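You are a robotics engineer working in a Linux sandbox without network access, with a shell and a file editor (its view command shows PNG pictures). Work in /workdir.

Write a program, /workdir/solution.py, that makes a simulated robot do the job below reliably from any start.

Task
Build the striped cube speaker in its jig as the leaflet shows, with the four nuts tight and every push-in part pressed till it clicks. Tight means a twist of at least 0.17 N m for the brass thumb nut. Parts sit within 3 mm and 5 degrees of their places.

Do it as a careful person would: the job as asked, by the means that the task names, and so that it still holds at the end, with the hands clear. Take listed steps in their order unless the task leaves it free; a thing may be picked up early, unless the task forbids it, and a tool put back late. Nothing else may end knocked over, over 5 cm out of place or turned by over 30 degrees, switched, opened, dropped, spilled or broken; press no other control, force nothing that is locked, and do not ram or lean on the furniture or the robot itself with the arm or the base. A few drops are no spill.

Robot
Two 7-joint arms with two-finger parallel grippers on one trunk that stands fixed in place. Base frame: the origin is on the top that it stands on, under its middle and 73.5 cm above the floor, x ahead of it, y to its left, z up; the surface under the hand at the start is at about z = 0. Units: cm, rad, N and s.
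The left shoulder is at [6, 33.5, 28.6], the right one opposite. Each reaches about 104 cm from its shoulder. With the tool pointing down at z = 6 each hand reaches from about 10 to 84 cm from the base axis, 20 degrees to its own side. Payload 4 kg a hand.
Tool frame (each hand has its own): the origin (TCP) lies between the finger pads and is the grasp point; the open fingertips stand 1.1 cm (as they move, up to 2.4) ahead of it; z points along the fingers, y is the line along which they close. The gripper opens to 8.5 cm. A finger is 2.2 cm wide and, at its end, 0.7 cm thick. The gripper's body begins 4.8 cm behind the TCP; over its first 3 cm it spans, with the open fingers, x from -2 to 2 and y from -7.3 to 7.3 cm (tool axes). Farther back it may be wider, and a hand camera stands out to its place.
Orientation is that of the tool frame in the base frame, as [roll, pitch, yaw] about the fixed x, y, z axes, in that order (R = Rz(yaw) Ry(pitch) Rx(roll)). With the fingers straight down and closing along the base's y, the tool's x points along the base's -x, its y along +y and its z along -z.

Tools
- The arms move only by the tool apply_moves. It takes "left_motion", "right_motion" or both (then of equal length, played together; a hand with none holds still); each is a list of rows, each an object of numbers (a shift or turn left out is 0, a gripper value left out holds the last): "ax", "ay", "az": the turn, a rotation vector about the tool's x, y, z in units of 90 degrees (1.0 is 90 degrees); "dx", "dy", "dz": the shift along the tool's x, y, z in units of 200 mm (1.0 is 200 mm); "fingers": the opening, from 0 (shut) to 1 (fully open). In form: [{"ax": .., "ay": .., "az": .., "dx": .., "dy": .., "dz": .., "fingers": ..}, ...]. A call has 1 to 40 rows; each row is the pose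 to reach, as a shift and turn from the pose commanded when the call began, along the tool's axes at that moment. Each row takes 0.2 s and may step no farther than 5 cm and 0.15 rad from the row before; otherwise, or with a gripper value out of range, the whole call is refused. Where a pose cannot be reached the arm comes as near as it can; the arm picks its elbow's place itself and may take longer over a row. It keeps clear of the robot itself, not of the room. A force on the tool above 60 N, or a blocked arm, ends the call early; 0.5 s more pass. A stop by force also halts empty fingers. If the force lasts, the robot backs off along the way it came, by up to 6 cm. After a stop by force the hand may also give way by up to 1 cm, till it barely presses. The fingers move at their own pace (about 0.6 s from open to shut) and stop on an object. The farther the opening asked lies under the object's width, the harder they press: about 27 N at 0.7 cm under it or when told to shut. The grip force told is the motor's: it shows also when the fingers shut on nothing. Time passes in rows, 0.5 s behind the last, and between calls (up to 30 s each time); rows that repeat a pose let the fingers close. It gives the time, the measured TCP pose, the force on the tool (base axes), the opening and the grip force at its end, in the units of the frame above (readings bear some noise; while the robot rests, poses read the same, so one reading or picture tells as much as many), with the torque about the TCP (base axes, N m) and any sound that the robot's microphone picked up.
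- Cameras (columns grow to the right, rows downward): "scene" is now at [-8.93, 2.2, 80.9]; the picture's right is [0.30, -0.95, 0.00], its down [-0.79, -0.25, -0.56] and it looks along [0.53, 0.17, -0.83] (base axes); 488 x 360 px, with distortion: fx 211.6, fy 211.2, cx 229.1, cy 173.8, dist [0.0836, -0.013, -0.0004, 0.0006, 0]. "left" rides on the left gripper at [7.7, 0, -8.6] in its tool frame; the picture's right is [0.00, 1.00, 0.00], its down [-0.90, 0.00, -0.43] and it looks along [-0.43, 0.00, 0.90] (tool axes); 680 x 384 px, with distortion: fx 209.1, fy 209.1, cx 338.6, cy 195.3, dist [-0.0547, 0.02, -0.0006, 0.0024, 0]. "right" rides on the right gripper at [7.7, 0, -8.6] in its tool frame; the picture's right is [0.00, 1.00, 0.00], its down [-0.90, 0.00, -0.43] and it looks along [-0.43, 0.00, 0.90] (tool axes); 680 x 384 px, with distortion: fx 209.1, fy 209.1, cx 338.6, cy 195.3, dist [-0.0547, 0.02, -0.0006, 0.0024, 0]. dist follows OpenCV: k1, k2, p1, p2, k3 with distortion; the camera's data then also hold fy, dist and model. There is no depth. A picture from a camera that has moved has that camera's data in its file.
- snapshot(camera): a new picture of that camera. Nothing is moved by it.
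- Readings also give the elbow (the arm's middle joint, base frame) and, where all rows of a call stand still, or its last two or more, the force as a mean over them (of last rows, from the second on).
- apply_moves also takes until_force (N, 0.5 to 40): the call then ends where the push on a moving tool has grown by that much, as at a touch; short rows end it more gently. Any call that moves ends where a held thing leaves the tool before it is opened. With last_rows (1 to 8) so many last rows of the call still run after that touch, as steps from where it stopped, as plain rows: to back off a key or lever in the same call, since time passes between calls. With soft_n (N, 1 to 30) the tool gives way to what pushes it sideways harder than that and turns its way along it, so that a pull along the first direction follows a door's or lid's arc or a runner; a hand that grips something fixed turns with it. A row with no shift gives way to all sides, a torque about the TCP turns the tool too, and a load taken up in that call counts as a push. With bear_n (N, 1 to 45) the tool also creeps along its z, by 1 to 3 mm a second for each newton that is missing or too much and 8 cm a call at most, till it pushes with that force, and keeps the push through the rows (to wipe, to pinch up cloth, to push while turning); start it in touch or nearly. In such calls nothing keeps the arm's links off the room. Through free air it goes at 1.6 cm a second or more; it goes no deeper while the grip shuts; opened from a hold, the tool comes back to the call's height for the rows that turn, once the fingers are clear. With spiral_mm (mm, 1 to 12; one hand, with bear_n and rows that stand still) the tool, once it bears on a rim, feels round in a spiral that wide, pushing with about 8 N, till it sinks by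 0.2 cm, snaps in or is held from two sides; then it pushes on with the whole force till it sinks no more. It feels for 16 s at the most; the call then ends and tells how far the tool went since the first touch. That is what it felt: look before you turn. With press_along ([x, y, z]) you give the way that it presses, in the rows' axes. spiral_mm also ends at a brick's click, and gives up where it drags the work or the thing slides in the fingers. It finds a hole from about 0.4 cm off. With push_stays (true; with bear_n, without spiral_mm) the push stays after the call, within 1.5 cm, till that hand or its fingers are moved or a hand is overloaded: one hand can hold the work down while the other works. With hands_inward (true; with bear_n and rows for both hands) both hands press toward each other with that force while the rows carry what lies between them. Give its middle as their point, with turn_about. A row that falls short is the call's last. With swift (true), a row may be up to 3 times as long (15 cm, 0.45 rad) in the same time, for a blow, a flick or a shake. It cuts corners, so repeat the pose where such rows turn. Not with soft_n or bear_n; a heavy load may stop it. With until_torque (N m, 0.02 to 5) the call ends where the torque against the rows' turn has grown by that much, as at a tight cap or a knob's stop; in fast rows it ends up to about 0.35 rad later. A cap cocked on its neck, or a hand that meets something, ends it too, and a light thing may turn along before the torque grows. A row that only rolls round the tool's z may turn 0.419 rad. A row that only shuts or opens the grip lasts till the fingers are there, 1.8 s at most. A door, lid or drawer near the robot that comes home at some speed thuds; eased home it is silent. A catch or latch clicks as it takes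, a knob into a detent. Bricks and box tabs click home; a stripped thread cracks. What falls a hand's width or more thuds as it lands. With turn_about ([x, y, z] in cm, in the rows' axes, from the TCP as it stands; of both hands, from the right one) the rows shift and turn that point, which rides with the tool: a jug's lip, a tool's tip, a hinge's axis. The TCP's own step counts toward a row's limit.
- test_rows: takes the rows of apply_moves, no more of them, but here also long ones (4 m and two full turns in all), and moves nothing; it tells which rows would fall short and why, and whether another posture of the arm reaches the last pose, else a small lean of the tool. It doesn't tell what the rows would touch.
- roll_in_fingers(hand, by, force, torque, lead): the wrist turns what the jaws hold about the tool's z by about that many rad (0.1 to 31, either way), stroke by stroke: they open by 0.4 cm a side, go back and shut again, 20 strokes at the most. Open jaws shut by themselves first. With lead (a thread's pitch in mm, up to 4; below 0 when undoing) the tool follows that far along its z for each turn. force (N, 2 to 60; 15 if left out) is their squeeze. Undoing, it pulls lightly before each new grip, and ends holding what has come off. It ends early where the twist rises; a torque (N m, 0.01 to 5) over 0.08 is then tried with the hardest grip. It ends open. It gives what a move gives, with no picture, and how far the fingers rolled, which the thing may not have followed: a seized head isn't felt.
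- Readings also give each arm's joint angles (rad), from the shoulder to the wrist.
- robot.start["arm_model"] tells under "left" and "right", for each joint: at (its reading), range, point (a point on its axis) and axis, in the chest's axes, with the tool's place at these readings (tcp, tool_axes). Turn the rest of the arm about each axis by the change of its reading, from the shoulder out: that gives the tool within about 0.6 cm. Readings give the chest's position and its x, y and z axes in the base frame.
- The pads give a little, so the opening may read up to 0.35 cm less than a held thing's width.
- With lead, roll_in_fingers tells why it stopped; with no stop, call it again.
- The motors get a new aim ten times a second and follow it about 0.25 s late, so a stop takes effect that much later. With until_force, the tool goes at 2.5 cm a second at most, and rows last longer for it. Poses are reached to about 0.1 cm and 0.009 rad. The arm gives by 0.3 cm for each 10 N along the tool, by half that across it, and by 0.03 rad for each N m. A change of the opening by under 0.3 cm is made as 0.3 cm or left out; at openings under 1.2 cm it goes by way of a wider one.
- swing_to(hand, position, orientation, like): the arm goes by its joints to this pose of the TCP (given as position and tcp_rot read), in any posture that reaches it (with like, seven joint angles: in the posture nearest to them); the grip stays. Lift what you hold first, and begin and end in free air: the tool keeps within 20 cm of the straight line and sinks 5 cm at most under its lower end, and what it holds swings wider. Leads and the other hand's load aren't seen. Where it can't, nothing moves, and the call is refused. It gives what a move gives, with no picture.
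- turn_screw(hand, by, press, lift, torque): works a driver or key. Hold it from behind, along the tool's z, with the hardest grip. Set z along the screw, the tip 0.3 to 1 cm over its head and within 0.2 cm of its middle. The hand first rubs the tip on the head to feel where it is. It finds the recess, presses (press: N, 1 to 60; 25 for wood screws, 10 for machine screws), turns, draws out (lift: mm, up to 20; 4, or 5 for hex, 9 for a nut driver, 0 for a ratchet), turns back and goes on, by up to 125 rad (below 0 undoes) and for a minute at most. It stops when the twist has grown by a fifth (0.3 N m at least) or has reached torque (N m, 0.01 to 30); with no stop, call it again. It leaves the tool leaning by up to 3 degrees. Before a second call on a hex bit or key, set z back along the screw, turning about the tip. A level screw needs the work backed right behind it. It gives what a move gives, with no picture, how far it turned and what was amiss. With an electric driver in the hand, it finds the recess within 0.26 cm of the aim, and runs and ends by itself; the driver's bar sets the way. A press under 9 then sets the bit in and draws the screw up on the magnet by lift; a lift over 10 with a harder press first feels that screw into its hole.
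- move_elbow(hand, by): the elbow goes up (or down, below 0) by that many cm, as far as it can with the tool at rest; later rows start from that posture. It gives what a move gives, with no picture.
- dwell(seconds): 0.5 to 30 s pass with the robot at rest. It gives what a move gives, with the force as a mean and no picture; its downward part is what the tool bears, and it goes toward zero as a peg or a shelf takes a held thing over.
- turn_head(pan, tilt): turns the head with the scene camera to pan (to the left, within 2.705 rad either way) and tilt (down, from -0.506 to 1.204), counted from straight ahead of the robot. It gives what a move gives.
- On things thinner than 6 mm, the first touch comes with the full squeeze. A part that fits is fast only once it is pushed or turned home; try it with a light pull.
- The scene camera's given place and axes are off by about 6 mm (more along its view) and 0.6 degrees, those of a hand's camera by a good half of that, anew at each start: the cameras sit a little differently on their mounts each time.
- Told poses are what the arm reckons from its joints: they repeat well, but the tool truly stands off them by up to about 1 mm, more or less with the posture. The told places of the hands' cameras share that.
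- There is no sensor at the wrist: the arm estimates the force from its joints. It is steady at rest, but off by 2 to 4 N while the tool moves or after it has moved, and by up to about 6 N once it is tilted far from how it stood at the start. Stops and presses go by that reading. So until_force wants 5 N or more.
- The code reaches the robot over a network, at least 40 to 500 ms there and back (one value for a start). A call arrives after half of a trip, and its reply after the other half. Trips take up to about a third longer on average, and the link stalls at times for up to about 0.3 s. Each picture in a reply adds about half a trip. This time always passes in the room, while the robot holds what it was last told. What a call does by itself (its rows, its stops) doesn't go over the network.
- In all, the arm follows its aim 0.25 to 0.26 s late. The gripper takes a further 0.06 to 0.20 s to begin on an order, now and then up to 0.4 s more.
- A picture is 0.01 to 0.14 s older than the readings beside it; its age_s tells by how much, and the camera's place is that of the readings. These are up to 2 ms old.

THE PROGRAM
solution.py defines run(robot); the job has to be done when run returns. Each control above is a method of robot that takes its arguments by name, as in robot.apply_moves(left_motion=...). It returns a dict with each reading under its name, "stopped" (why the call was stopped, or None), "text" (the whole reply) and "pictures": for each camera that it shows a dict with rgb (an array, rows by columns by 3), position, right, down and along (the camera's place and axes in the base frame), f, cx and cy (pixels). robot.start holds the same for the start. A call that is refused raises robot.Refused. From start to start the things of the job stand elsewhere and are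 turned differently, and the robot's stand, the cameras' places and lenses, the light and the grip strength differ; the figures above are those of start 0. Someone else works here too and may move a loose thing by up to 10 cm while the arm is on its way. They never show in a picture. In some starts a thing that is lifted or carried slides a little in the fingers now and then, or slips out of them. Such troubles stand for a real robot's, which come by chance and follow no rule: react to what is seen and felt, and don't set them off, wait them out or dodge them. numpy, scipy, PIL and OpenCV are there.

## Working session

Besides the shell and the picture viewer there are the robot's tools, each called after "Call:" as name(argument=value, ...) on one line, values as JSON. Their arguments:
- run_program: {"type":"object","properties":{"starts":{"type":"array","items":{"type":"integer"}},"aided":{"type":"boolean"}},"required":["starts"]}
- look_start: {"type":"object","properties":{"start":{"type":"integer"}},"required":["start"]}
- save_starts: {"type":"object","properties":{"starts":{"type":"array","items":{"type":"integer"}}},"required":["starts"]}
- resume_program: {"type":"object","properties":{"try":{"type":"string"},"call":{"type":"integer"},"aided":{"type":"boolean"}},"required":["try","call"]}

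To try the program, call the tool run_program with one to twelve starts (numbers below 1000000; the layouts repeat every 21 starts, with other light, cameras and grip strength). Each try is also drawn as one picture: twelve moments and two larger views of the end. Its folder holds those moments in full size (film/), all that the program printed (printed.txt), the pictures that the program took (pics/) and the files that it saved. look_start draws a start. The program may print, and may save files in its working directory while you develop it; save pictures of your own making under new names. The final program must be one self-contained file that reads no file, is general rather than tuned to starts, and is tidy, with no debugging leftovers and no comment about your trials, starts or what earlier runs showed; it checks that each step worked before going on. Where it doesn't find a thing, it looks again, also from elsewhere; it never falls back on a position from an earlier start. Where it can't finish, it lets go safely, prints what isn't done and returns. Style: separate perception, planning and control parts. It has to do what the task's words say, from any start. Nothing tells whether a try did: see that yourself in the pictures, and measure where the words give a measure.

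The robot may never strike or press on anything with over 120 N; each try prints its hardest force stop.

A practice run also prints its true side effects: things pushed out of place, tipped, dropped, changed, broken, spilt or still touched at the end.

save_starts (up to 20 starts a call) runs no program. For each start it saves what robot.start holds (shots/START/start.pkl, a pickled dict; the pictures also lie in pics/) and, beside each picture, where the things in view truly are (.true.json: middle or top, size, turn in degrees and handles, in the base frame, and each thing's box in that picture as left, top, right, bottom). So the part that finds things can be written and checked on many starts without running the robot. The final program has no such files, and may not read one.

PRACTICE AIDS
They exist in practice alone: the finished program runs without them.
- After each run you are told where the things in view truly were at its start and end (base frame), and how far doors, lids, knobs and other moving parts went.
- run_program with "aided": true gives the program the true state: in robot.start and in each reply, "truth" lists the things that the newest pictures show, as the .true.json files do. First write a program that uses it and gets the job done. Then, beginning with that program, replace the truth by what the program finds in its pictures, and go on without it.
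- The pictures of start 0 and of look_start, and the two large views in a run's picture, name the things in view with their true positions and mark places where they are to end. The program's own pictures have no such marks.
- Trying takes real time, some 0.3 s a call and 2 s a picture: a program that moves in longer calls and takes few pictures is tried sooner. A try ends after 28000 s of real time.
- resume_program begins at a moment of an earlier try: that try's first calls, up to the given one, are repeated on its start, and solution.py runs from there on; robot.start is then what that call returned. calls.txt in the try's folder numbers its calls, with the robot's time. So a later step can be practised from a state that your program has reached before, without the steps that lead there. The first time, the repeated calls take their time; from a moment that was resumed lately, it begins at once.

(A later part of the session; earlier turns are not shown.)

```bash
cd /workdir && cat src/36_search.py src/40_scene.py src/50_reach.py
```

```text
# ======================================================================================
# Perception: finding a part that has been dropped, however it lies.
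# ======================================================================================

BENCH = np.array([(TABLE_X[0], 2.0, 0.0), (TABLE_X[1], 40.0, 19.0)])
PLAIN_EVIDENCE = 45  # a part with this score is beyond doubt


def colour_map(view, kind, known):
    """For each pixel: how much it speaks for a lost part of this kind, and up to what height it is taken."""
    colour = np.max([likeness(view.tone, tone) for tone in kind.tones], 0).astype(np.float32)
    cover, alike = np.full(colour.shape, -1, np.float32), np.zeros(colour.shape, np.uint8)
    for top, part in sorted(((part.hull[:, 2].max(), part) for part in known), key=lambda pair: pair[0]):
        mask = view.silhouette(part) > 0
        cover[mask], alike[mask] = top, not set(kind.tones).isdisjoint(part.kind.tones)
    colour[cv2.dilate(alike, np.ones((3, 3), np.uint8)) > 0] *= 0.6
    return colour, cover


def overlaps(part, known):
    """Whether most of the part would lie within one of the known parts."""
    def share_in(other):
        local = apply(inverse(other.pose) @ part.pose, part.kind.bulk)
        return np.mean((outline_distance(other.kind, local) < 0) & (norm(local[:, :2], 1) >= other.kind.hole)
                       & (local[:, 2] > 0) & (local[:, 2] < other.kind.height))
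    return any(share_in(other) > 0.5 for other in known)


class ColourVolume:
    """For each point in a box, the share of the views that show one of a kind's colours there;
    0 where a part of that kind would have nothing to lie on."""

    def __init__(self, kind, views, known, box, cell):
        self.kind, self.low, self.cell = kind, box[0], cell
        axes = [np.arange(low, high, cell) for low, high in box.T]
        points = corners(*axes).reshape(len(axes[0]), -1, 3)
        hits = seen = 0
        for view in views:
            pixels, (colour, cover) = view.project(points), colour_map(view, kind, known)
            clear = view.shows(pixels) & (points[..., 2] > view.sample(cover, pixels, cv2.INTER_NEAREST))
            hits, seen = hits + clear * view.sample(colour, pixels), seen + clear
        self.share = (hits / np.maximum(seen, 2)).reshape([len(axis) for axis in axes]) ** 2
        tops, ground = np.vstack([part.top for part in known]), np.zeros(self.share.shape[:2])
        cells = np.clip((tops[:, :2] - self.low[:2]) // cell, 0, np.array(ground.shape) - 1).astype(int)
        np.maximum.at(ground, tuple(cells.T), tops[:, 2])
        size = 2 * np.hypot(kind.radius, kind.height / 2)
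        self.share *= axes[2] < maximum_filter(ground, int(1.5 * size / cell))[..., None] + size

    def filling(self, turns, places, body):
        """How well the body's points are filled with colour, for each turn and place of its middle."""
        cells = np.rint((body @ turns.transpose(0, 2, 1) + places[:, None] - self.low) / self.cell).astype(int)
        inside = ((cells >= 0) & (cells < self.share.shape)).all(-1)
        return (self.share.take(np.ravel_multi_index(cells.T, self.share.shape, mode="clip").T) * inside).mean(1)

    def best_poses(self, count=3000):
        """Throws the part into the coloured space many times, and jiggles each throw till it fits.  The best come first."""
        kind, rng = self.kind, np.random.default_rng(0)
        body, halo = rng.permutation(kind.bulk - kind.middle), rng.permutation(kind.halo - kind.middle)

        def merit(turns, places, size):
            return self.filling(turns, places, body[:size]) - self.filling(turns, places, halo[:size])

        tips = rng.normal(size=(count, 3)) * (1, 1, 0) * rng.choice((0, 0.3, 2), (count, 1))
        turns = (Rotation.from_rotvec(rng.uniform(-PI, PI, (count, 1)) * UP) * Rotation.from_rotvec(tips)).as_matrix()
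        odds = np.maximum(self.share - uniform_filter(self.share, int(6 / self.cell)), 1e-4).ravel() ** 3
        cells = np.transpose(np.unravel_index(rng.choice(len(odds), count, p=odds / odds.sum()), self.share.shape))
        places = self.low + self.cell * cells - (turns @ rng.choice(body, count)[..., None])[..., 0]
        for size, kept in ((60, count // 3), (150, count // 8), (300, count // 8)):
            scores = merit(turns, places, size)
            for _ in range(30):
                step = rng.choice((0.03, 0.1, 0.3), (len(turns), 1))
                new_turns = Rotation.from_rotvec(step * rng.normal(size=places.shape)).as_matrix() @ turns
                new_places = places + step * max(0.7 * kind.radius, 1) * rng.normal(size=places.shape)
                new_scores = merit(new_turns, new_places, size)
                better = new_scores > scores
                turns[better], places[better], scores[better] = new_turns[better], new_places[better], new_scores[better]
            order = np.argsort(-scores)[:kept]
            turns, places, scores = turns[order], places[order], scores[order]
        return [Fallen(kind, pose_of(place, Rotation.from_matrix(turn).as_rotvec()) @ pose_of(-kind.middle), score)
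                for turn, place, score in zip(turns, places, scores)]


def distinct(parts, count, gap):
    """The first parts that stand out from all before them by this much."""
    kept = []
    for part in parts:
        if len(kept) < count and all(norm(part.hull[:, None] - other.hull, 2).min(1).max() > gap for other in kept):
            kept.append(part)
    return kept


def look_alikes(part):
    """The part in all poses that have much the same outline."""
    kind = part.kind
    rolls = np.arange(0, 2 * PI, 2 * PI if kind.reversible else PI / 2 if kind.period == PI else PI)
    spins = np.arange(4 if kind is FRONT else 1) * PI / 2
    return [part.turned((0, roll, 0)).turned((0, 0, spin)) for roll in rolls for spin in spins]


def at_rest(part, known):
    """The part laid on its nearest face, on the table or on a plate under it."""
    floors = [0.0]
    for plate in known:
        local = apply(inverse(plate.pose), part.centre)
        if (plate.kind in PLATES and local[2] > plate.kind.height and outline_distance(plate.kind, local) < 0
                and norm(local[:2]) + part.kind.radius > plate.kind.hole):
            floors.append(plate.pose[2, 3] + plate.kind.height)
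    return part.at(shifted(settled(part.kind, part.pose), max(floors) * UP))


def edge_evidence(part, views):
    """Each edge point of the part counts for it where the pictures have a clear edge there, and else against it."""
    total = 0.0
    for view in views:
        _, pixels, normals = visible_edges(view, part)
        if len(pixels):
            sides = view.sample(view.rgb, np.array([pixels + 0.6 * normals, pixels - 0.6 * normals]))
            slope = norm(sides[0] - sides[1], 1)
            on_edge = np.exp(-np.nan_to_num(edge_offsets(view, pixels, normals, 1.5), nan=9) ** 2)
            total += np.sum(on_edge * slope / (slope + 15) - 0.25)
    return total


def likely_places(kind, views, known, expected):
    """Where on the whole bench the views have the kind's colours in its shape; the likeliest first."""
    guesses = distinct(ColourVolume(kind, views, known, BENCH, 0.4).best_poses(), 7, kind.radius + 2)
    guesses = [guess for guess in guesses if guess.score > (0.15 if kind.hole else 0.45) and not overlaps(guess, known)]
    return sorted(guesses, key=lambda guess: 0.005 * gap_between(guess.pose, expected) - guess.score)


def make_out(guess, views, known, expected):
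    """The part near this guess, in the pose that agrees best with the views, and with that as its score; or None.
    The two ends of a part on its side look much alike, so there the expected pose has a say."""
    kind = guess.kind
    box = np.clip(guess.centre + np.array([[-1], [1]]) * (kind.radius + kind.height / 2 + 2.5), *BENCH)
    poses = ColourVolume(kind, views, known, box, 0.3 if kind.hole else 0.15).best_poses()
    options = [guess] + distinct(poses, 7, 0.3 + 0.12 * kind.radius)
    options += [Fallen(kind, pose_of(poses[0].centre - kind.middle))] * (not kind.period)
    options = [option for part in options for option in look_alikes(part)]
    leaning = [refit(option, views, TUMBLED) for option in options]
    resting = [refit(at_rest(option, known), views, LYING) for option in options + leaning]
    resting.append(refit(Fallen(kind, expected), views, UPRIGHT))
    for option in leaning + resting:
        as_expected = option.pose[:2, 2] @ expected[:2, 2] > 0.6
        option.score = edge_evidence(option, views) * (0.8 if option in leaning else 1) * (1.3 if as_expected else 1)
    best = max(leaning + resting, key=lambda option: option.score)
    dbg('made out', kind.name, best.centre, 'tilt', round(np.degrees(tilt_of(best.pose))), 'fill', poses[0].score, 'ev', best.score, 'agree', agreement(best, views), truth_of(best))  #dbg
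    coloured = poses[0].score > (0.12 if kind.hole else 0.3) or colour_share(best, views) > 0.4
    if not coloured or best.score < 20 or agreement(best, views) < 0.5 or overlaps(best, known):
        return None
    pose = best.turned((0, PI, 0)).pose if kind.reversible and tilt_of(best.pose) > PI / 2 else best.pose
    if tilt_of(pose) < (0.03 if kind.hole else 0.08):
        return Part(kind, flat_pose(*pose[:3, 3], yaw_of(pose)), best.score)
    return Fallen(kind, pose, best.score)
# ======================================================================================
# Perception: what is known of the bench.
# ======================================================================================


class Scene:
    """built: the parts in the jig, from the base up.  loose: the others, the latest finds first."""

    def __init__(self):
        self.camera = Camera()
        self.built, self.loose = [], []

    @property
    def host(self):
        """The topmost plate in the jig, from which the next seat is measured."""
        return [part for part in self.built if part.kind in PLATES][-1]

    def seat(self, step):
        return self.host.pose @ pose_of(step.spot)

    @property
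    def known(self):
        return self.built + self.loose

    def obstacles(self, without=None):
        return np.vstack([np.zeros((0, 3))] + [part.top for part in self.known if part is not without])

    def unbuilt(self, kind):
        return KIT[kind] - sum(part.kind is kind for part in self.built)

    def lying(self, kind):
        return [part for part in self.loose if part.kind is kind]

    def missing(self, kind):
        return max(self.unbuilt(kind) - len(self.lying(kind)), 0)

    def forget(self, *parts):
        self.loose = [part for part in self.loose if part not in parts]

    def add_built(self, part):
        self.built.append(part)
        if not self.unbuilt(part.kind):
            self.forget(*self.lying(part.kind))

    def calibrate(self, views):
        """Finds the base and the plates, and fits the camera's mount to them.  False without a base."""
        self.camera.in_tool = mean_pose([inverse(view.reading) @ view.told for view in views])
        top_view, plates = TopView(views), []
        for kind in PLATES:
            plates += top_view.find(kind, KIT[kind], least=0.08)
            top_view.taken = plates
        if len(plates) < 3 or plates[0].kind is not BASE:
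            return False
        fit_poses(plates, views, reaches=(8, 6, 4, 3), mount_slack=LOOSE_MOUNT)
        plates = [part for part in plates if refine_lying(part, views) > 0.4 or part.kind is BASE]
        fit_poses(plates, views, reaches=(2, 1.5), mount_slack=LOOSE_MOUNT)
        self.built, self.loose = plates[:1], plates[1:]
        return agreement(self.host, views) > 0.4

    def discover(self, views, kinds=KIT, around=None, span=14):
        """Looks for the parts of these kinds that stand on the table and whose places aren't known; gives the finds."""
        region = (TABLE_X, TABLE_Y)
        if around is not None:
            region = [np.clip(np.clip(middle, *limits) + np.array([-span, span]), *limits)
                      for middle, limits in zip(around[:2, 3], np.array(region))]
        top_view, known = TopView(views, *region), self.known
        for part in known:
            top_view.set_aside(part)
        for kind in filter(self.missing, kinds):
            for part in recognise(top_view, kind, self.missing(kind)):
                self.loose.insert(0, part)
                top_view.set_aside(part)
        return [part for part in self.loose if part not in known]

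    def confirm(self, part, views):
        """Refits a loose part and checks on its neighbours; looks afresh for those that have left their places."""
        trial = part.at(part.pose)
        refine_lying(trial, views, quarters=False)
        gone = [other for other in self.loose if other is not part and gap_between(other.pose, part.pose) < 16
                and colour_share(other, views, "table") > 0.45]
        if is_shown(trial, views):
            part.pose = trial.pose
        else:
            gone.append(part)
        if gone:
            dbg('gone', [(p.kind.name, p.pose[:2, 3].round(1).tolist()) for p in gone], agreement(trial, views), colour_share(trial, views, "table"))  #dbg
            self.forget(*gone)
            self.discover(views, [kind for kind in KIT if any(other.kind is kind for other in gone)], part.pose)
        return part in self.loose


def is_shown(part, views, least=0.45):
    """Whether the views show the part's edges at its pose, and not the bare table."""
    return agreement(part, views) > least and colour_share(part, views, "table") < 0.35


def as_gripped(part, grasp, view):
    """The part on which the fingers have just closed, where the view shows it; None if it isn't there."""
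    between = view.tool @ inverse(grasp)
    if isinstance(part, Fallen):
        return part.at(between)
    gripped = refit(part.at(flat_pose(*between[:2, 3], part.pose[2, 3], yaw_of(between))), [view], LYING)
    dbg('take', part.kind.name, 'off', (inverse(view.tool) @ gripped.pose - inverse(grasp))[:3, 3], 'agree', agreement(gripped, [view]), colour_share(gripped, [view], "table"), 'w', view.opening, truth_of(gripped))  #dbg
    return gripped if is_shown(gripped, [view], 0.35) else None


def track(part, view):
    """The held part where the view shows it: where it was expected, unless another pose fits clearly better."""
    stayed = refit(part, [view], FREE, (1.5,)) if part.kind.hole else part
    moved = refit(part, [view], FREE if part.kind.hole else SLIDING)
    gain = agreement(moved, [view]) - agreement(stayed, [view])
    return moved if gain > (0.12 if part.kind.hole else 0.2) else stayed


def misfit(part, seat):
    """How far the part is from its seat: sideways, upward and in tilt."""
    local = inverse(seat) @ part.pose
    spots = np.array([(x, y, 0) for x, y in ROD_SPOTS]) if part.kind.hole else part.kind.outline * bool(part.kind.period)
    return norm((apply(local, spots) - spots)[:, :2], 1).max(), local[2, 3], tilt_of(local)


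def has_dropped_in(part, seat, entry):
    """Whether the part lies squarely over its seat, below the height at which it enters it."""
    misfits = [misfit(part, seat @ flat_pose(0, 0, 0, turn)) for turn in equal_turns(part.kind)]
    return any(sideways < 0.35 and upward < entry - 0.1 and tilt < 0.15 for sideways, upward, tilt in misfits)


def is_seated(part, seat):
    sideways, upward, tilt = misfit(part, seat)
    return sideways < 0.35 and upward < (0.25 if part.kind.radius > 2.7 else 0.45) and tilt < 0.06
# ======================================================================================
# Planning: what the left arm reaches, and its ways through free space.
# ======================================================================================

SHOULDER = np.array([6.0, 33.5, 28.6])
UPPER_ARM, FOREARM, WRIST_TO_TCP = 42.08, 31.43, 31.0
NEAREST, EASY_REACH, FARTHEST = 25.5, 72.0, 73.2  # of the wrist from the shoulder
COLUMN_RADIUS = 6.0
LEAFLET_SIDE = -0.5  # the leaflets stand to the right of this y
OUTSTRETCHED = tool_pose((74, 20, 41), -PI, (0.95, -0.19))  # the hand nearly in line with the forearm


def wrist_of(tool):
    return tool[:3, 3] - WRIST_TO_TCP * tool[:3, 2] - SHOULDER


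def posture(tool):
    """The joint angles that reach this pose with the elbow up."""
    wrist = wrist_of(tool)
    azimuth = np.arctan2(wrist[1], wrist[0])
    elbow = np.arccos(np.clip((wrist @ wrist - UPPER_ARM ** 2 - FOREARM ** 2) / (2 * UPPER_ARM * FOREARM), -1, 1))
    lift = np.arctan2(norm(wrist[:2]), wrist[2]) - np.arctan2(FOREARM * np.sin(elbow), UPPER_ARM + FOREARM * np.cos(elbow))
    rest = (flat_pose(0, 0, 0, azimuth) @ pose_of(turn=(0, lift + elbow, 0))).T @ tool
    twist = wrap(np.arctan2(rest[1, 2], rest[0, 2]), PI)
    rest = flat_pose(0, 0, 0, -twist) @ rest
    return np.array([-azimuth, lift, 0, elbow, twist, np.arctan2(rest[0, 2], rest[2, 2]),
                     np.arctan2(-rest[1, 0], -rest[1, 1])])


def reachable(tool, farthest=EASY_REACH):
    joints = posture(tool)
    return (NEAREST <= norm(wrist_of(tool)) <= farthest and abs(joints[4]) < 1.2 and abs(joints[5]) < 1.95
            and abs(joints[6]) < 2.8 and polar(tool)[3] > -1.52 * PI)


def comfortable(tool):
    """Whether the pose is well away from the trunk, from the wrist's stop and from where the wrist may turn over."""
    joints = posture(tool)
    return (joints[0] < 1.2 and joints[3] < 2.4 and 0.25 < joints[5] < 1.7 and abs(joints[6]) < 2.4
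            and abs(polar(tool)[3] + joints[0] + PI) < 2.5)


def within_reach(tool):
    """The pose, leaned about its TCP by the least that brings it into easy reach."""
    yaw, lean = yaw_and_lean(tool)
    outward = (tool[:2, 3] - SHOULDER[:2]) / norm(tool[:2, 3] - SHOULDER[:2])
    for extra in np.arange(0, 1, 0.02):
        leaned = tool_pose(tool[:3, 3], yaw, lean + extra * outward * np.sign(norm(wrist_of(tool)) - 50))
        wrist = wrist_of(leaned)
        if NEAREST <= norm(wrist) <= EASY_REACH and wrist[:2] @ outward > 12 and posture(leaned)[5] < 1.9:
            break
    return leaned


def polar(tool):
    """Coordinates in which a straight way keeps the wrist in reach and its last joint in range."""
    wrist = wrist_of(tool)
    azimuth = np.arctan2(wrist[1], wrist[0])
    yaw, lean = yaw_and_lean(tool)
    return np.array([norm(wrist[:2]), azimuth, tool[2, 3], azimuth - (azimuth - yaw) % (2 * PI), *lean])


def arc_between(start, goal):
    """The way from start to goal round the shoulder, as a function of its share from 0 to 1."""
    first, last = polar(start), polar(goal)

    def pose_at(share):
        radius, azimuth, z, yaw, *lean = first + share * (last - first)
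        tool = tool_pose((0, 0, z), yaw, lean)
        tool[:2, 3] = SHOULDER[:2] + radius * np.array([np.cos(azimuth), np.sin(azimuth)]) + WRIST_TO_TCP * tool[:2, 2]
        return tool
    return pose_at


def line_between(start, goal):
    step = inverse(start) @ goal
    return lambda share: start @ pose_of(share * step[:3, 3], share * turn_of(step))


def column_planes(hull, up):
    """The faces of a hull and all that lies over it, scaled so that they tell level distances."""
    planes = np.unique(ConvexHull(np.vstack([hull, hull + 40 * up])).equations.round(5), axis=0)
    return planes / np.maximum(norm(np.cross(planes[:, :3], up), 1), 0.05)[:, None]


@lru_cache(maxsize=512)
def hand_planes(opening, up):
    return [column_planes(hull, np.array(up)) for hull in hand_hulls(opening)]


def clearance(tool, opening, obstacles, load=None):
    """The level gap that the hand, and its load, keeps from the obstacles when it comes down to this pose."""
    local = apply(inverse(tool), obstacles)
    local = local[(abs(local[:, :2]) < 16).all(1)]
    local = np.vstack([local.T, np.ones(len(local))])
    bodies = hand_planes(round(opening, 2), tuple(tool[2, :3].round(2)))
    if load is not None:
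        bodies = bodies + [column_planes(load, tool[2, :3])]
    return min((planes @ local).max(0).min(initial=9.0) for planes in bodies)


def fits_room(tool, opening):
    """Whether the hand keeps off the table, the leaflets and the arm's own column."""
    hulls = [apply(tool, hull) for hull in hand_hulls(opening)]
    points = np.vstack(hulls)
    low = points[points[:, 2] < 30]
    return (np.vstack(hulls[2:])[:, 2].min() > 0.4 and low[:, 1].min(initial=9) > LEAFLET_SIDE
            and norm(low[:, :2] - SHOULDER[:2], 1).min(initial=9) > COLUMN_RADIUS)


def route(start, goal, opening, obstacles, load=None):
    """Ways up, across and down, no higher than it takes to pass over the obstacles.
    A load is carried low for as long as it can be."""
    def passes(tool):
        return (clearance(shifted(tool, -1.0 * UP), opening, obstacles, load) > 0.8
                and (load is None or apply(tool, load)[:, 2].min() > 0.5))

    def crossing(z):
        """The level way at this height, and the share of it that is clear."""
        ends = [end if end[2, 3] == z and norm(wrist_of(end)) < FARTHEST else
                within_reach(shifted(end, (z - end[2, 3]) * UP)) for end in (start, goal)]
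        way, shares = arc_between(*ends), np.linspace(0, 1, 26)
        blocked = (index for index, share in enumerate(shares) if not passes(way(share)))
        return way, shares[max(next(blocked, len(shares)) - 1, 0)]

    lowest = max(start[2, 3], goal[2, 3])
    for top in np.arange(lowest, max(40, lowest + 1), 1.5):
        high, clear = crossing(top)
        if clear == 1:
            break
    stations, best_saving = [high(0)], 1.5
    for z in np.arange(start[2, 3] + 1, top - 3, 1.5) if load is not None else ():
        low, clear = crossing(z)
        share = clear - 1.5 / max(gap_between(start, goal), 1)
        if share * (top - z) > best_saving:
            stations, best_saving = [low(0), low(share), high(share)], share * (top - z)
    stations = [start, *stations, high(1), goal]
    return [arc_between(*pair) for pair in zip(stations, stations[1:])]
```

```bash
cd /workdir && cat src/52_grasp.py src/54_righting.py src/56_looking.py
```

```text
# ======================================================================================
# Planning: how to take hold of a part so that it can also be put where it belongs.
# ======================================================================================

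PICK_SLACK, RELEASE_SLACK = 1.0, 0.5  # by how much the fingers stand wider than the part
LEANS = (0, 0.1, 0.2, 0.3, 0.45, 0.6, 0.75, 0.9, 1.0)
LEAST_GAP, GOOD_GAP = 0.1, 0.7
SHALLOW = 0.55  # the slim ends of the fingers are this long


@dataclass
class Transfer:
    """grasp: the tool's pose in the part's frame.  goal: the part's pose when it is let go."""
    grasp: np.ndarray
    goal: np.ndarray
    merit: float


def grasps(kind, lean, tip_height, lengthwise=False):
    """Tool poses in the part's frame, leaned about the line along which the fingers close."""
    tip_z = max(tip_height, 0.25 + FINGER_HALF_WIDTH * np.sin(lean))
    ahead = (kind.height - tip_z + FINGER_HALF_WIDTH * np.sin(lean)) * np.tan(lean) / 2
    if kind.hole:
        turns, sides = np.arange(4) * PI / 2, np.array([1, -1]) * (kind.hole + HALF_PLATE) / 2
    elif kind.period:
        turns, sides = (0, PI) if lengthwise else (-PI / 2, PI / 2), [0]
    else:
        turns, sides = np.arange(24) * PI / 12, [0]
    tips = [flat_pose(0, 0, 0, turn) @ tool_pose((sign * ahead, side, tip_z), 0, (sign * lean, 0))
            for turn in turns for side in sides for sign in ((1, -1) if lean else (1,))]
    return [tip @ pose_of((0, 0, -tip_reach(grip_width(kind, tip)))) for tip in tips]


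def grip_width(kind, grasp):
    """How wide the part is between the fingers."""
    sizes = [kind.width, kind.width if kind.hole else 2 * kind.half[1], kind.height]
    return sizes[abs(grasp[:3, 1]).argmax()]


def pose_merit(tool, opening, obstacles, farthest=EASY_REACH):
    """Higher for more room round the hand and an easier posture; None where it can't go."""
    if not (reachable(tool, farthest) and fits_room(tool, opening)):
        return None
    gap = clearance(tool, opening, obstacles)
    return min(gap, GOOD_GAP) + 0.03 * min(gap, 3) - 0.03 * abs(polar(tool)[3] + 2.6) if gap > LEAST_GAP else None


def possible_picks(part, lean, obstacles):
    """Pairs of merit and grasp.  Shallow and lengthwise grips, for parts that are hemmed in, count for less."""
    kind = part.kind
    choices = [(0, grasps(kind, lean, kind.tip_height))]
    if not kind.hole and not lean:
        choices.append((1, grasps(kind, 0, kind.height - SHALLOW)))
    if kind.period == PI and lean < 0.35:
        choices.append((0.3, grasps(kind, lean, 0, lengthwise=True)))
    merits = [(pose_merit(part.pose @ grasp, grip_width(kind, grasp) + PICK_SLACK, obstacles), cost, grasp)
              for cost, choice in choices for grasp in choice]
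    return [(merit - cost, grasp) for merit, cost, grasp in merits if merit is not None]


def plan_transfer(part, seat, obstacles):
    """The best way to bring the part from where it lies to its seat in one grip, or None."""
    kind, options = part.kind, []
    known = {}

    def place_merit(tool, width):
        key = (tool.round(3) + 0.0).tobytes()
        if key not in known:
            known[key] = pose_merit(tool, width + RELEASE_SLACK, obstacles, FARTHEST)
        return known[key]

    for lean in LEANS[:3] if kind.hole else LEANS[:1]:
        for merit, grasp in possible_picks(part, lean, obstacles):
            for turn in equal_turns(kind):
                for drop in (0.0, 0.4, 0.8, 1.2) if kind.hole else (0.0,):
                    goal = seat @ flat_pose(0, 0, drop, turn)
                    placing = place_merit(goal @ grasp, grip_width(kind, grasp))
                    if placing is not None:
                        swing = abs(polar(goal @ grasp)[3] - polar(part.pose @ grasp)[3])
                        cost = 3 * lean + 0.2 * drop + 0.01 * swing + 0.3 * abs(turn) * bool(kind.period)
                        options.append(Transfer(grasp, goal, merit + placing - cost))
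    return max(options, key=lambda option: option.merit, default=None)


def plan_press(part, obstacles):
    """The tool's pose with the fingertips on top of the part, or None if there is no room."""
    kind = part.kind
    tip_height = kind.height + tip_reach(kind.tender) - tip_reach(kind.width)
    tools = [part.pose @ grasp for grasp in grasps(kind, 0, tip_height)]
    merits = [(pose_merit(tool, kind.tender, obstacles, FARTHEST), tool) for tool in tools]
    return max((pair for pair in merits if pair[0] is not None), key=lambda pair: pair[0], default=(0, None))[1]


def free_spots(part, obstacles, shelves=()):
    """Poses for this part on the open table, the nearest first; then those on top of the shelves."""
    spots = corners(np.arange(20, 90, 2.0), np.arange(8, 35.1 - max(part.kind.half), 1.5), [0])
    spots = spots[norm(spots[:, :2] - SHOULDER[:2], 1) > NEAREST + 3]
    yaws = [0.0, PI / 2, -PI / 2] if part.kind.hole else [0.0 if part.kind.period else yaw_of(part.pose)]
    margin = 1.0 if part.kind.hole else 2.8
    for yaw in yaws:
        for spot in spots[np.argsort(norm(spots - part.pose[:3, 3], 1))]:
            pose = flat_pose(*spot, yaw)
            if outline_distance(part.kind, apply(inverse(pose), obstacles)).min() > margin:
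                yield pose
    for shelf in shelves:
        yield flat_pose(*shelf.pose[:2, 3], shelf.kind.height, 0.0)


def plan_staging(part, seat, obstacles, shelves):
    """A way to move the part, with a leaning hand if need be, to where it can be gripped for its seat;
    without a seat, just to an open place."""
    kind, options, roomy = part.kind, [], 0
    picks = [(merit - lean, grasp) for lean in LEANS for merit, grasp in possible_picks(part, lean, obstacles)]
    picks = sorted(picks, key=lambda pair: -pair[0])[:6]
    for pose in free_spots(part, obstacles, shelves) if picks else ():
        placings = [(merit, pose_merit(pose @ grasp, grip_width(kind, grasp) + PICK_SLACK, obstacles), grasp)
                    for merit, grasp in picks]
        placings = [placing for placing in placings if placing[1] is not None]
        if not placings:
            continue
        merit, placing, grasp = max(placings, key=lambda placing: placing[0] + placing[1])
        onward = Transfer(grasp, pose, 0) if seat is None else plan_transfer(Part(kind, pose), seat, obstacles)
        if onward:
            cost = 0.01 * gap_between(pose, part.pose) + pose[2, 3]
            options.append(Transfer(grasp, pose, merit + placing + onward.merit - cost))
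            roomy += placing > 0.5
        if roomy > (25 if kind.hole else 2):
            break
    return max(options, key=lambda option: option.merit, default=None)
# ======================================================================================
# Planning: how to stand a fallen part up again, by a quarter turn at a time.
# ======================================================================================

STEEPEST = 1.05  # lean of the hand
NOTCH = PI / 16
ATTITUDES = np.array([tool_pose((0, 0, 0), 0, lean) for lean in
                      [(k * NOTCH, 0) for k in range(-4, 6)] + [(0, k * NOTCH) for k in (-4, -2, 2, 4)]])
SAFE_TILT = 0.42  # as a share of the slope at which a part tips over
HIGHEST_DROP = 0.5
ROOMY = 0.45


def holds(kind):
    """Frames at the points where the fingers can meet the part; they close along y."""
    low, high = kind.solids[0][:, 2].min(), kind.solids[0][:, 2].max()
    by_faces = pose_of(turn=(PI / 2, 0, 0))
    if kind.hole:
        wall = pose_of((0, (kind.hole + HALF_PLATE) / 2, kind.height / 2))
        return [flat_pose(0, 0, 0, turn) @ wall @ way for turn in np.arange(4) * PI / 2 for way in (np.eye(4), by_faces)]
    if kind.period:
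        frames = [flat_pose(0, 1.0 * side, (low + high) / 2, PI / 2) for side in (0, -1, 1)]
        frames += [flat_pose(0.5 * side, 0, (low + high) / 2) for side in (0, -1, 1)]
    else:
        heights = np.linspace(low, high, 3) + min(0.3, (high - low) / 9) * np.array([1, 0, -1])
        frames = [flat_pose(0, 0, z, turn) for z in heights for turn in np.arange(8) * PI / 8]
    return frames + [pose_of(kind.middle) @ by_faces] * (not kind.tender)


@lru_cache(maxsize=None)
def all_round_grasps(kind):
    """Tool poses in the part's frame from every side, and for each how much less sure it is than a full grip."""
    found, costs = [], []
    for hold in holds(kind):
        reach = tip_reach(grip_width(kind, hold))
        for angle, camera_side in corners(np.arange(32) * NOTCH, (0, PI), [0])[:, :2]:
            aim = hold @ pose_of(turn=(0, angle, 0)) @ flat_pose(0, 0, 0, camera_side)
            nearest = apply(inverse(aim), kind.bulk)[:, 2].min()
            flat_faces = kind.period == PI or abs(hold[2, 1]) > 0.5
            depths = (0.8, 0.3, -0.4) if flat_faces and nearest < -0.9 else (0.8, 0.3)
            if nearest > -5:
                for aside, depth in corners((0, -0.6, 0.6), depths, [0])[:, :2]:
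                    found.append(aim @ pose_of((aside, 0, depth - reach)))
                    costs.append(0.3 * abs(aside) + 0.6 * (0.8 - depth) + 0.15 * norm(hold[:3, 3] - kind.middle) * (not kind.hole))
    return np.array(found), np.array(costs)


def way_of_lying(kind, ups):
    """For directions of up in the part's frame: how many quarter turns from upright it comes to rest,
    and how near it is to tipping another way, from 0 to 1."""
    sideways = abs(ups[..., :2]) if kind.period else norm(ups[..., :2], -1)[..., None] * (1, 0)
    slopes = np.concatenate([sideways, abs(ups[..., 2:])], -1) / (*kind.half, kind.height / 2)
    turns = np.where(slopes.argmax(-1) < 2, 1, np.where((ups[..., 2] > 0) | kind.reversible, 0, 2))
    slopes.sort(-1)
    return turns, slopes[..., 1] / slopes[..., 2]


def hand_over(kind, grasps, ups):
    """How far the hand stands above the part's lowest point, for each grasp with its direction of up."""
    widths = np.array([grip_width(kind, grasp) for grasp in grasps])
    lowest = np.sum(grasps[:, :3, 3] * ups, -1) - (ups @ np.vstack(kind.solids).T).min(-1)
    for width in set(widths):
        hulls = finger_hulls(width) + hand_hulls(width + PICK_SLACK)[2:]
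        margins = np.concatenate([np.full(len(hull), 0.35 * (index >= 8)) for index, hull in enumerate(hulls)])
        in_tool = np.einsum("gij,...gi->...gj", grasps[widths == width, :3, :3], ups[..., widths == width, :])
        lowest[..., widths == width] += (in_tool @ np.vstack(hulls).T - margins).min(-1)
    return lowest


def easy_merit(kind, pose, grasp, obstacles):
    """As pose_merit, but below 0 where the posture is awkward or there is no room."""
    tool = pose @ grasp
    merit = pose_merit(tool, grip_width(kind, grasp) + PICK_SLACK, obstacles)
    return -9 if merit is None else merit - (not comfortable(tool))


def turnings(part, obstacles, demands):
    """Pairs of a grasp that the hand can reach and an attitude in which to set the part down, with the
    quarter turns that are then still wanting and the height of the drop; the most promising first.
    demands: pairs of the most turns that may be left and the least merit of the grasp, to be tried in order."""
    kind, up = part.kind, part.pose[2, :3]
    grasps, costs = all_round_grasps(kind)
    leans = np.arccos(np.clip(-grasps[:, :3, 2] @ up, -1, 1))
    grasps, costs = grasps[leans < STEEPEST], (costs + 0.3 * leans)[leans < STEEPEST]
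    clear = hand_over(kind, grasps, np.tile(up, (len(grasps), 1))) > 0.15
    grasps, costs = grasps[clear], costs[clear]
    ups = np.einsum("gij,aj->agi", grasps[:, :3, :3], ATTITUDES[:, 2, :3])
    turns, tilts = way_of_lying(kind, ups)
    drops = np.maximum(0.1 - hand_over(kind, grasps, ups), 0)
    costs = costs + 10 * turns + 1.5 * tilts + 1.5 * drops + 0.3 * np.arccos(-ATTITUDES[:, 2, 2:3])
    safe = np.argwhere((tilts <= SAFE_TILT) & (drops <= HIGHEST_DROP))
    safe, merits = safe[np.argsort(costs[tuple(safe.T)])], {}
    for most_turns, least in demands:
        for attitude, index in safe[turns[tuple(safe.T)] <= most_turns]:
            if index not in merits:
                merits[index] = easy_merit(kind, part.pose, grasps[index], obstacles)
            if merits[index] > least:
                yield grasps[index], ATTITUDES[attitude], turns[attitude, index], drops[attitude, index]


def on_table(kind, pose, height=0.0):
    """The pose moved up or down till the part's lowest point is at this height."""
    return shifted(pose, (height - apply(pose, np.vstack(kind.solids))[:, 2].min()) * UP)


def settled(kind, pose):
    """The pose in which a part comes to rest when it is let go on the table."""
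    up = pose[2, :3]
    if way_of_lying(kind, up)[0] != 1:
        side = up * UP
    else:
        side = up * (1, 1, 0) if not kind.period else up * np.eye(3)[(abs(up[:2]) / kind.half).argmax()]
    tip = pose_of(kind.middle, Rotation.align_vectors([up], [side])[0].as_rotvec()) @ pose_of(-kind.middle)
    return on_table(kind, pose @ tip)


def roomy_spots(kind, obstacles):
    """Open places on the table, spread apart; those with most room first."""
    spots = corners(np.arange(26, 92, 1.0), np.arange(8, min(34.1, 36.1 - kind.radius), 1.0), [0])[:, :2]
    room, kept = KDTree(obstacles[:, :2]).query(spots)[0] - max(*kind.half, kind.height / 2), []
    for index in np.argsort(-room):
        if room[index] > 1.3 and all(norm(spots[index] - spot) > np.clip(room[index], 2.9, 6) for spot in kept):
            kept.append(spots[index])
    return kept


def put_downs(kind, grasp, attitude, drop, spots, obstacles):
    """The ways to set a part down at these spots with the hand in this attitude."""
    lying = attitude @ inverse(grasp)
    lying = on_table(kind, shifted(lying, -apply(lying, kind.middle)), drop)
    for spot in spots:
        for yaw in np.arange(0, 2 * PI, PI / 2 if kind.hole else PI / 6):
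            goal = flat_pose(*spot, 0, yaw) @ lying
            merit = easy_merit(kind, goal, grasp, obstacles) if comfortable(goal @ grasp) else 0
            if merit > ROOMY:
                yield Transfer(grasp, goal, merit - 0.2 * abs(posture(goal @ grasp)[4]) - 0.003 * abs(spot[0] - 55))


def plan_righting(part, obstacles):
    """A way to set the part down on the open table, upright or else so that it can be turned further; or None."""
    kind, spots, hopeless = part.kind, roomy_spots(part.kind, obstacles), set()

    def ways(part, demands):
        for grasp, attitude, turns, drop in turnings(part, obstacles, demands):
            key = attitude.tobytes(), grip_width(kind, grasp), tuple((attitude @ inverse(grasp))[2, :3].round(1) * UP)
            if key not in hopeless:
                options = list(islice(put_downs(kind, grasp, attitude, drop, spots, obstacles), 40))
                if options:
                    yield turns, sorted(options, key=lambda option: -option.merit)
                else:
                    hopeless.add(key)

    fewer = max(way_of_lying(kind, part.pose[2, :3])[0] - 1, 0)
    for turns, options in islice(ways(part, [(fewer, ROOMY), (fewer, 0.2), (2, ROOMY), (2, 0), (2, -0.7)]), 12):
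        for option in options:
            if not turns or any(ways(Fallen(kind, settled(kind, option.goal)), [(turns - 1, ROOMY)])):
                return option
    return None


def plan_clearing(scene, part, seat):
    """Which part to move first, and how, when this one can't be gripped for its seat as it lies:
    the part itself, or else a neighbour that is in the way."""
    gaps = {other: KDTree(other.top[:, :2]).query(part.top[:, :2])[0].min() for other in scene.loose if other is not part}
    for mover in [part] + sorted((other for other in gaps if gaps[other] < 4), key=gaps.get):
        obstacles, shelves = scene.obstacles(mover), [shelf for shelf in scene.lying(BOARD) if shelf is not mover]
        staging = None if isinstance(mover, Fallen) else plan_staging(mover, seat if mover is part else None, obstacles, shelves)
        staging = staging or plan_righting(mover, obstacles)
        if staging:
            return mover, staging
    return part, None
# ======================================================================================
# Planning: where to look from.
# ======================================================================================

def viewpoint(x, y, z, yaw, lean=(0, 0)):
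    return within_reach(tool_pose((x, y, z), yaw, lean))


SURVEY = [(30, 24, 22, -PI / 2), (50, 24, 22, -PI / 2), (68, 22, 22, -PI / 2), (80, 20, 22, -PI, (0.5, 0)),
          (62, 18, 20, -PI), (52, 16, 19, -0.8), (45, 26, 19, -1.5 * PI), (42, 16, 19, -PI), (30, 12, 22, -PI / 2),
          (26, 20, 22, -PI), (24, 33, 18, -1.45 * PI)]
SURVEY_SHIFTS = [(0, 0, 0), (4, 3, -2), (-3, 1, -3)]


def survey_viewpoints(number):
    """Tool poses from which the camera takes in the whole bench; other ones for each survey in turn."""
    shift = SURVEY_SHIFTS[number % len(SURVEY_SHIFTS)]
    return [viewpoint(*np.add(place[:3], shift), *place[3:]) for place in SURVEY]


def viewpoints_round(pose, aside=0.0):
    """Tool poses from which the camera looks down on this place and its surroundings."""
    x, y, z = pose[:3, 3]
    y, height = np.clip(y, 9, 37) + aside, max(18.5, z + 9)
    return [viewpoint(max(x - 3 - aside, 20), y, height, -PI), viewpoint(max(x - aside, 22), y + 1, height, -PI / 2)]


def viewpoints_close(part, obstacles):
    """Tool poses from which the camera looks at the part from all sides, as near as there is room."""
    obstacles = np.vstack([obstacles, part.top])
    azimuth = np.arctan2(*(part.centre - SHOULDER)[1::-1])
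    for yaw in np.linspace(min(azimuth, 0) - 0.8, -4.7, 4):
        tool = viewpoint(*(part.centre + (-6.5 * np.cos(yaw), -6.5 * np.sin(yaw), 8 + part.kind.radius)), yaw)
        for _ in range(30):
            if not fits_room(tool, FULL_OPENING):
                tool = viewpoint(*(tool[:3, 3] + (tool[1, 3] > 15, tool[1, 3] <= 15, 0)), yaw)
            elif clearance(shifted(tool, -1.5 * UP), FULL_OPENING, obstacles) < 1:
                tool = viewpoint(*(tool[:3, 3] + UP), yaw)
            else:
                yield from [tool] * bool(reachable(tool))
                break
```

```bash
cd /workdir && cat src/60_arm.py src/70_hand.py
```

```text
# ======================================================================================
# Control: the arm's moves.
# ======================================================================================

ROW_SHIFT, ROW_TURN, ROW_ROLL, ROWS_PER_CALL = 3.0, 0.09, 0.15, 21
SLOW = 0.9  # cm a row, close to things
TOUCH = 6.0  # N


class Setback(Exception):
    """A step didn't go as planned, and is to be taken up afresh."""


def sample_way(way, row_shift=ROW_SHIFT):
    """Poses along a way, one for each row, that start and end gently."""
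    marks = [way(share) for share in np.linspace(0, 1, 13)]
    steps = [inverse(before) @ after for before, after in zip(marks, marks[1:])]
    rows = 12 * max(max(norm(step[:3, 3]) / row_shift, norm(turn_of(step)) / ROW_TURN) for step in steps)
    if rows < 0.003:
        return []
    shares = np.linspace(0, 1, int(np.ceil(rows)) + 1)[1:]
    return [way(share * share * (3 - 2 * share)) for share in shares]


def row_for(step, opening):
    """The row of apply_moves for a move given in the tool's frame."""
    values = np.round([*step[:3, 3] / 20, *turn_of(step) / (PI / 2)], 6)
    row = dict(zip(("dx", "dy", "dz", "ax", "ay", "az"), values.tolist()))
    if opening is not None:
        row["fingers"] = float(np.clip(opening / FULL_OPENING, 0, 1))
    return row


class Arm:
    """One arm, its latest readings and all sounds heard in its calls."""

    def __init__(self, robot, side):
        self.robot, self.side, self.reply = robot, side, robot.start
        self.sounds = []

    def reading(self, name):
        return self.reply[f"{self.side}_{name}"]

    @property
    def pose(self):
        return pose_of(self.reading("position"), Rotation.from_euler("xyz", self.reading("tcp_rot")).as_rotvec())

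    @property
    def opening(self):
        return self.reading("opening")

    @property
    def squeezing(self):
        return self.reading("grasp_force") > 1.5

    def grips(self, width):
        return self.squeezing and -0.9 < self.opening - width < 0.45

    def heard(self, words, since):
        return any(word in sound for sound in self.sounds[since:] for word in words)

    def call(self, control, **arguments):
        """Calls one of the robot's controls, and tells why it was stopped, if it was."""
        try:
            self.reply = getattr(self.robot, control)(**arguments)
        except self.robot.Refused as refusal:
            raise Setback(f"the robot refused a move: {refusal}") from refusal
        self.sounds.append(str(self.reply.get("heard") or ""))
        return self.reply["stopped"]

    def play(self, poses, opening=None, **options):
        """Moves through the poses; tells why it stopped short, if it did."""
        start = self.pose
        for first in range(0, len(poses), ROWS_PER_CALL):
            batch = poses[first:first + ROWS_PER_CALL]
            if len(batch) > 8 and not options:
                self.raise_elbow()
            rows = [row_for(inverse(start) @ pose, opening) for pose in batch]
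            stopped = self.call("apply_moves", **{f"{self.side}_motion": rows}, **options)
            if stopped:
                return stopped
            start = batch[-1]
        return None

    def follow(self, ways, opening=None, row_shift=ROW_SHIFT, leeway=0.5):
        """A move through free space, made good if it ends short of its goal by more than the leeway."""
        goal = ways[-1](1.0)
        for _ in range(3):
            poses = [pose for way in ways for pose in sample_way(way, row_shift)]
            stopped = self.play(poses + [goal], opening)
            miss = norm((goal - self.pose)[:3, 3])
            if not stopped and miss < leeway:
                return
            if stopped or miss > 3:
                break
            ways = [line_between(self.pose, goal)]
        raise Setback(f"a move ended {miss:.1f} cm short; {stopped or 'out of reach'}")

    def move_straight(self, goal, opening=None, row_shift=ROW_SHIFT):
        self.follow([line_between(self.pose, goal)], opening, row_shift)

    def rise(self, height, row_shift=SLOW):
        self.move_straight(shifted(self.pose, height * UP), None, row_shift)

    def draw_back(self, length):
        """Draws the empty fingers back along their own axis, as far as the arm reaches."""
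        goal = self.pose @ pose_of((0, 0, -length))
        for _ in range(3):
            self.play(sample_way(line_between(self.pose, goal), SLOW) + [goal])
            if norm((goal - self.pose)[:3, 3]) < 0.5:
                break

    def feel(self, goal, row_shift=0.45):
        """Moves straight and slowly towards the goal; True if it touched something on the way."""
        way = line_between(self.pose, goal)
        count = int(np.ceil(norm((goal - self.pose)[:3, 3]) / row_shift + 1e-6))
        return bool(self.play([way(share) for share in np.linspace(0, 1, count + 1)[1:]], until_force=TOUCH))

    def set_fingers(self, opening):
        self.play([self.pose], opening)

    def bear_down(self, force, poses=None, **options):
        """Pushes straight down with this force, standing still or through the poses."""
        down = -self.pose[2, :3]
        return self.play(poses or [self.pose] * 6, bear_n=force, press_along=down.tolist(), **options)

    def roll(self, angle, opening, **options):
        """Sets the fingers, then turns about the tool's axis; tells why it stopped short, if it did."""
        turns = np.linspace(0, angle, int(np.ceil(abs(angle) / ROW_ROLL)) + 1)
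        rows = [row_for(flat_pose(0, 0, 0, turn), opening) for turn in (*turns, angle)]
        return self.call("apply_moves", **{f"{self.side}_motion": rows}, **options)

    def swing(self, goal, like):
        orientation = Rotation.from_matrix(goal[:3, :3]).as_euler("xyz")
        self.call("swing_to", hand=self.side, position=goal[:3, 3].tolist(), orientation=orientation.tolist(),
                  like=[float(angle) for angle in like])

    def raise_elbow(self):
        """The elbow drifts sideways in long moves; this brings it back up, with the tool at rest."""
        if abs(self.reading("joint angles")[2]) > 0.6:
            self.call("move_elbow", hand=self.side, by=30)

    @property
    def wound_up(self):
        """Whether the wrist has turned over or has run to its stop."""
        joints = self.reading("joint angles")
        return abs(joints[4]) > 1.8 or abs(joints[6]) > 3.0
# ======================================================================================
# Control: looking, taking, putting, pressing and turning, each checked by sight and touch.
# ======================================================================================

LOOK_BACK = 6.5  # how far the hand stands back from a grasp to look at the part
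FELT_SQUEEZE = 0.95  # holds the soft damper without crushing it
NUT_OPENING = NUT.width + 0.8
CLICKS, POPS = ("snap", "click"), ("pop",)
STROKE_YAW, STROKE, TEST_STROKE = -1.3, 2.7, 1.2
TIGHT = 0.2  # N m


class Handler:
    """The left arm at work on the scene.  held: the part in the fingers; grasp: the tool's pose in its frame."""

    def __init__(self, robot, scene):
        self.robot, self.scene = robot, scene
        self.arm = Arm(robot, "left")
        self.held = self.grasp = None
        self.surveys = 0

    def look(self):
        picture = self.robot.snapshot(camera="left")["pictures"]["left"]
        return View(self.scene.camera, picture, self.arm.pose, self.arm.opening)

    def unwind(self):
        """Turns the wrist back, with the arm stretched out high over the bench."""
        for way in route(self.arm.pose, OUTSTRETCHED, self.arm.opening, self.scene.obstacles()):
            self.arm.play(sample_way(way))
        self.arm.swing(OUTSTRETCHED, posture(OUTSTRETCHED))
        dbg('UNWOUND', self.arm.reading('joint angles'))  #dbg

    def travel(self, goal, opening=None, leeway=0.5):
        load = None
        if self.arm.wound_up and not self.held:
            self.unwind()
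        if self.held:
            outline = self.held.kind.outline[::3]
            load = apply(inverse(self.grasp), np.vstack([outline, outline + self.held.kind.height * UP]))
        widest = max(self.arm.opening, opening or 0)
        self.arm.follow(route(self.arm.pose, goal, widest, self.scene.obstacles(), load), opening, leeway=leeway)
        self.check_hold()

    def look_from(self, viewpoints, open_wide=False):
        views = []
        for tool in viewpoints:
            self.travel(tool, leeway=7)
            if open_wide and self.arm.opening < FULL_OPENING - 0.5:
                self.arm.set_fingers(FULL_OPENING)
            views.append(self.look())
        return views

    def survey(self):
        self.surveys += 1
        return self.look_from(survey_viewpoints(self.surveys - 1), open_wide=True)

    def search(self, kind, expected):
        """Looks for a lost part round its expected place, then all over the bench; at each likely place from close by."""
        scene, views, tried, found = self.scene, [], [], []
        for whole_bench in (False, True):
            views += self.survey() if whole_bench else self.look_from(viewpoints_round(expected), open_wide=True)
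            standing = [part for part in scene.discover(views) if part.kind is kind]
            scene.forget(*standing)
            guesses = likely_places(kind, views, scene.known, expected)
            for guess in standing + (guesses[:4] if whole_bench else guesses[:2] + [Fallen(kind, expected)]):
                if all(norm(guess.centre - place) > 2 for place in tried):
                    tried.append(guess.centre)
                    close = self.look_from(viewpoints_close(guess, scene.obstacles()))
                    part = close and make_out(Fallen(kind, guess.pose), close, scene.known, expected)
                    if part and (part.score > PLAIN_EVIDENCE or guess in standing or gap_between(part.pose, expected) < 1):
                        return scene.loose.insert(0, part)
                    found += [part] if part else []
        scene.loose[:0] = sorted(found, key=lambda part: part.score)[-1:] or standing

    @property
    def held_width(self):
        return grip_width(self.held.kind, self.grasp)

    def check_hold(self):
        if self.held and not self.arm.grips(self.held_width):
            raise Setback("it slipped out of the fingers")

    def take(self, part, grasp):
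        """Looks at the part from close by, grips it, measures how it sits in the fingers, and lifts it."""
        kind, scene, width = part.kind, self.scene, grip_width(part.kind, grasp)
        self.travel(within_reach(part.pose @ grasp @ pose_of((0, 0, -LOOK_BACK))), width + PICK_SLACK)
        if not (isinstance(part, Fallen) or scene.confirm(part, [self.look()])):
            raise Setback("it isn't where it was")
        tool = part.pose @ grasp
        if clearance(tool, width + PICK_SLACK, scene.obstacles(part)) < 0:
            raise Setback("something lies in the way of the fingers")
        self.arm.move_straight(tool @ pose_of((0, 0, -min(kind.height + 0.8, 4.5))))
        scene.forget(part)
        if self.arm.feel(tool) and norm((self.arm.pose - tool)[:3, 3]) > 0.4:
            raise Setback("the fingers met something on their way down")
        self.arm.set_fingers(width - FELT_SQUEEZE if kind is FELT else 0)
        view = self.look()
        gripped = as_gripped(part, grasp, view)
        if not (gripped and self.arm.grips(width)):
            self.arm.set_fingers(max(self.arm.opening, width) + PICK_SLACK)
            raise Setback("the fingers didn't close on it")
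        self.held, self.grasp = gripped, inverse(gripped.pose) @ view.tool
        self.arm.rise(1.5)
        self.check_hold()

    def measure_hold(self):
        """Where the held part is now, by a new picture."""
        view = self.look()
        expected = Part(self.held.kind, view.tool @ inverse(self.grasp))
        seen = track(expected, view)
        d = inverse(expected.pose) @ seen.pose  #dbg
        dbg('hold', 'moved', d[:3, 3], turn_of(d) * 100, 'agree', agreement(expected, [view]), agreement(seen, [view]), truth_of(seen))  #dbg
        if agreement(seen, [view]) < (0.4 if seen.kind.hole else 0.2):
            raise Setback("it doesn't sit in the fingers as it should")
        self.held, self.grasp = seen, inverse(seen.pose) @ view.tool
        return view

    def line_up(self, goal):
        """Brings the held part to this pose, by looking and correcting."""
        for _ in range(3):
            view = self.measure_hold()
            sideways, upward, tilt = misfit(self.held, goal)
            dbg('  misfit', sideways, upward, tilt)  #dbg
            if sideways < 0.07 and upward > -0.2 and tilt < 0.02:
                return
            self.arm.move_straight(goal @ self.grasp @ inverse(view.tool) @ self.arm.pose, row_shift=SLOW)
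            self.check_hold()

    @property
    def held_pose(self):
        return self.arm.pose @ inverse(self.grasp)

    def height_over(self, pose):
        return self.held_pose[2, 3] - pose[2, 3]

    def lower_to(self, pose, beyond=0.0):
        """Feels straight down till the held part is level with this pose; tells how high it stayed."""
        self.arm.feel(shifted(self.arm.pose, -(self.height_over(pose) + beyond) * UP))
        self.check_hold()
        return self.height_over(pose)

    def release(self, slack=RELEASE_SLACK):
        """Opens the fingers; gives the part as it was left."""
        part, width, self.held = self.held.at(self.held_pose), self.held_width, None
        self.arm.set_fingers(max(self.arm.opening, width) + slack)
        return part

    def let_go(self, slack=RELEASE_SLACK):
        part = self.release(slack)
        self.arm.draw_back(min(part.kind.height + 0.6, 3))
        return part

    def put_down(self, pose):
        """Sets the held part down outside the jig.  One that had fallen or is set down aslant has to be found anew."""
        self.travel(shifted(pose, 1.2 * UP) @ self.grasp)
        self.lower_to(pose, beyond=0.15)
        part = self.let_go(PICK_SLACK)
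        if not isinstance(part, Fallen) and tilt_of(pose) < 0.01:
            self.scene.loose.insert(0, part.at(flat_pose(*part.pose[:2, 3], pose[2, 3], yaw_of(part.pose))))

    def press_on(self, part, forces=(15, 25, 35, 45)):
        """Presses on top of a part, harder and harder; True once it clicks."""
        tool = plan_press(part, self.scene.obstacles(part))
        if tool is None:
            return False
        self.travel(shifted(tool, 1.3 * UP), part.kind.tender)
        since = len(self.arm.sounds)
        self.arm.feel(shifted(tool, -0.3 * UP))
        for force in forces:
            if not self.arm.heard(CLICKS, since):
                self.arm.bear_down(force)
                dbg('  press', force, self.arm.pose[2, 3] - tool[2, 3], self.arm.sounds[since:])  #dbg
        self.arm.draw_back(tool[2, 3] + 1.4 - self.arm.pose[2, 3])
        return self.arm.heard(CLICKS, since)

    def centre_on(self, nut):
        if gap_between(self.arm.pose, nut.pose) > 0.15:
            self.arm.move_straight(shifted(self.arm.pose, (*(nut.pose - self.arm.pose)[:2, 3], 0)), row_shift=SLOW)

    def stroke(self, nut, angle, **options):
        """Winds the open fingers back, shuts them on the nut and turns it; True if that was stopped."""
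        if self.arm.squeezing and gap_between(self.arm.pose, nut.pose) > 0.15:
            self.arm.set_fingers(NUT_OPENING)
        self.centre_on(nut)
        turned = (STROKE_YAW - yaw_and_lean(self.arm.pose)[0] + 1) % (2 * PI) - 1
        self.arm.roll(-turned, NUT_OPENING)
        self.centre_on(nut)
        stopped = self.arm.roll(angle, 0, **options)
        dbg('  stroke', angle, bool(stopped), truth_of(Part(NUT, shifted(self.arm.pose, -2.76 * UP))))  #dbg
        return bool(stopped)

    def tighten(self, nut, free_strokes):
        """Turns a started nut down till twice in a row it resists with the full twist; True if it did."""
        place = nut.pose[:3, 3] + (0.3 + tip_reach(NUT.width)) * UP
        if gap_between(self.arm.pose, nut.pose) > 0.5 or self.arm.pose[2, 3] > place[2] + 2:
            self.travel(tool_pose(place + 1.5 * UP, STROKE_YAW), NUT_OPENING)
        self.arm.feel(tool_pose(place, yaw_and_lean(self.arm.pose)[0]))
        resisted = 0
        for count in range(free_strokes + 12):
            if count >= free_strokes:
                resisted = resisted + 1 if self.stroke(nut, TEST_STROKE, until_torque=TIGHT) else 0
            if resisted < 2:
                self.stroke(nut, STROKE)
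            if resisted == 2 or not self.arm.grips(NUT.width):
                break
        tight = resisted == 2 and self.arm.grips(NUT.width)
        self.arm.set_fingers(NUT_OPENING)
        self.arm.draw_back(1.6)
        return tight
```

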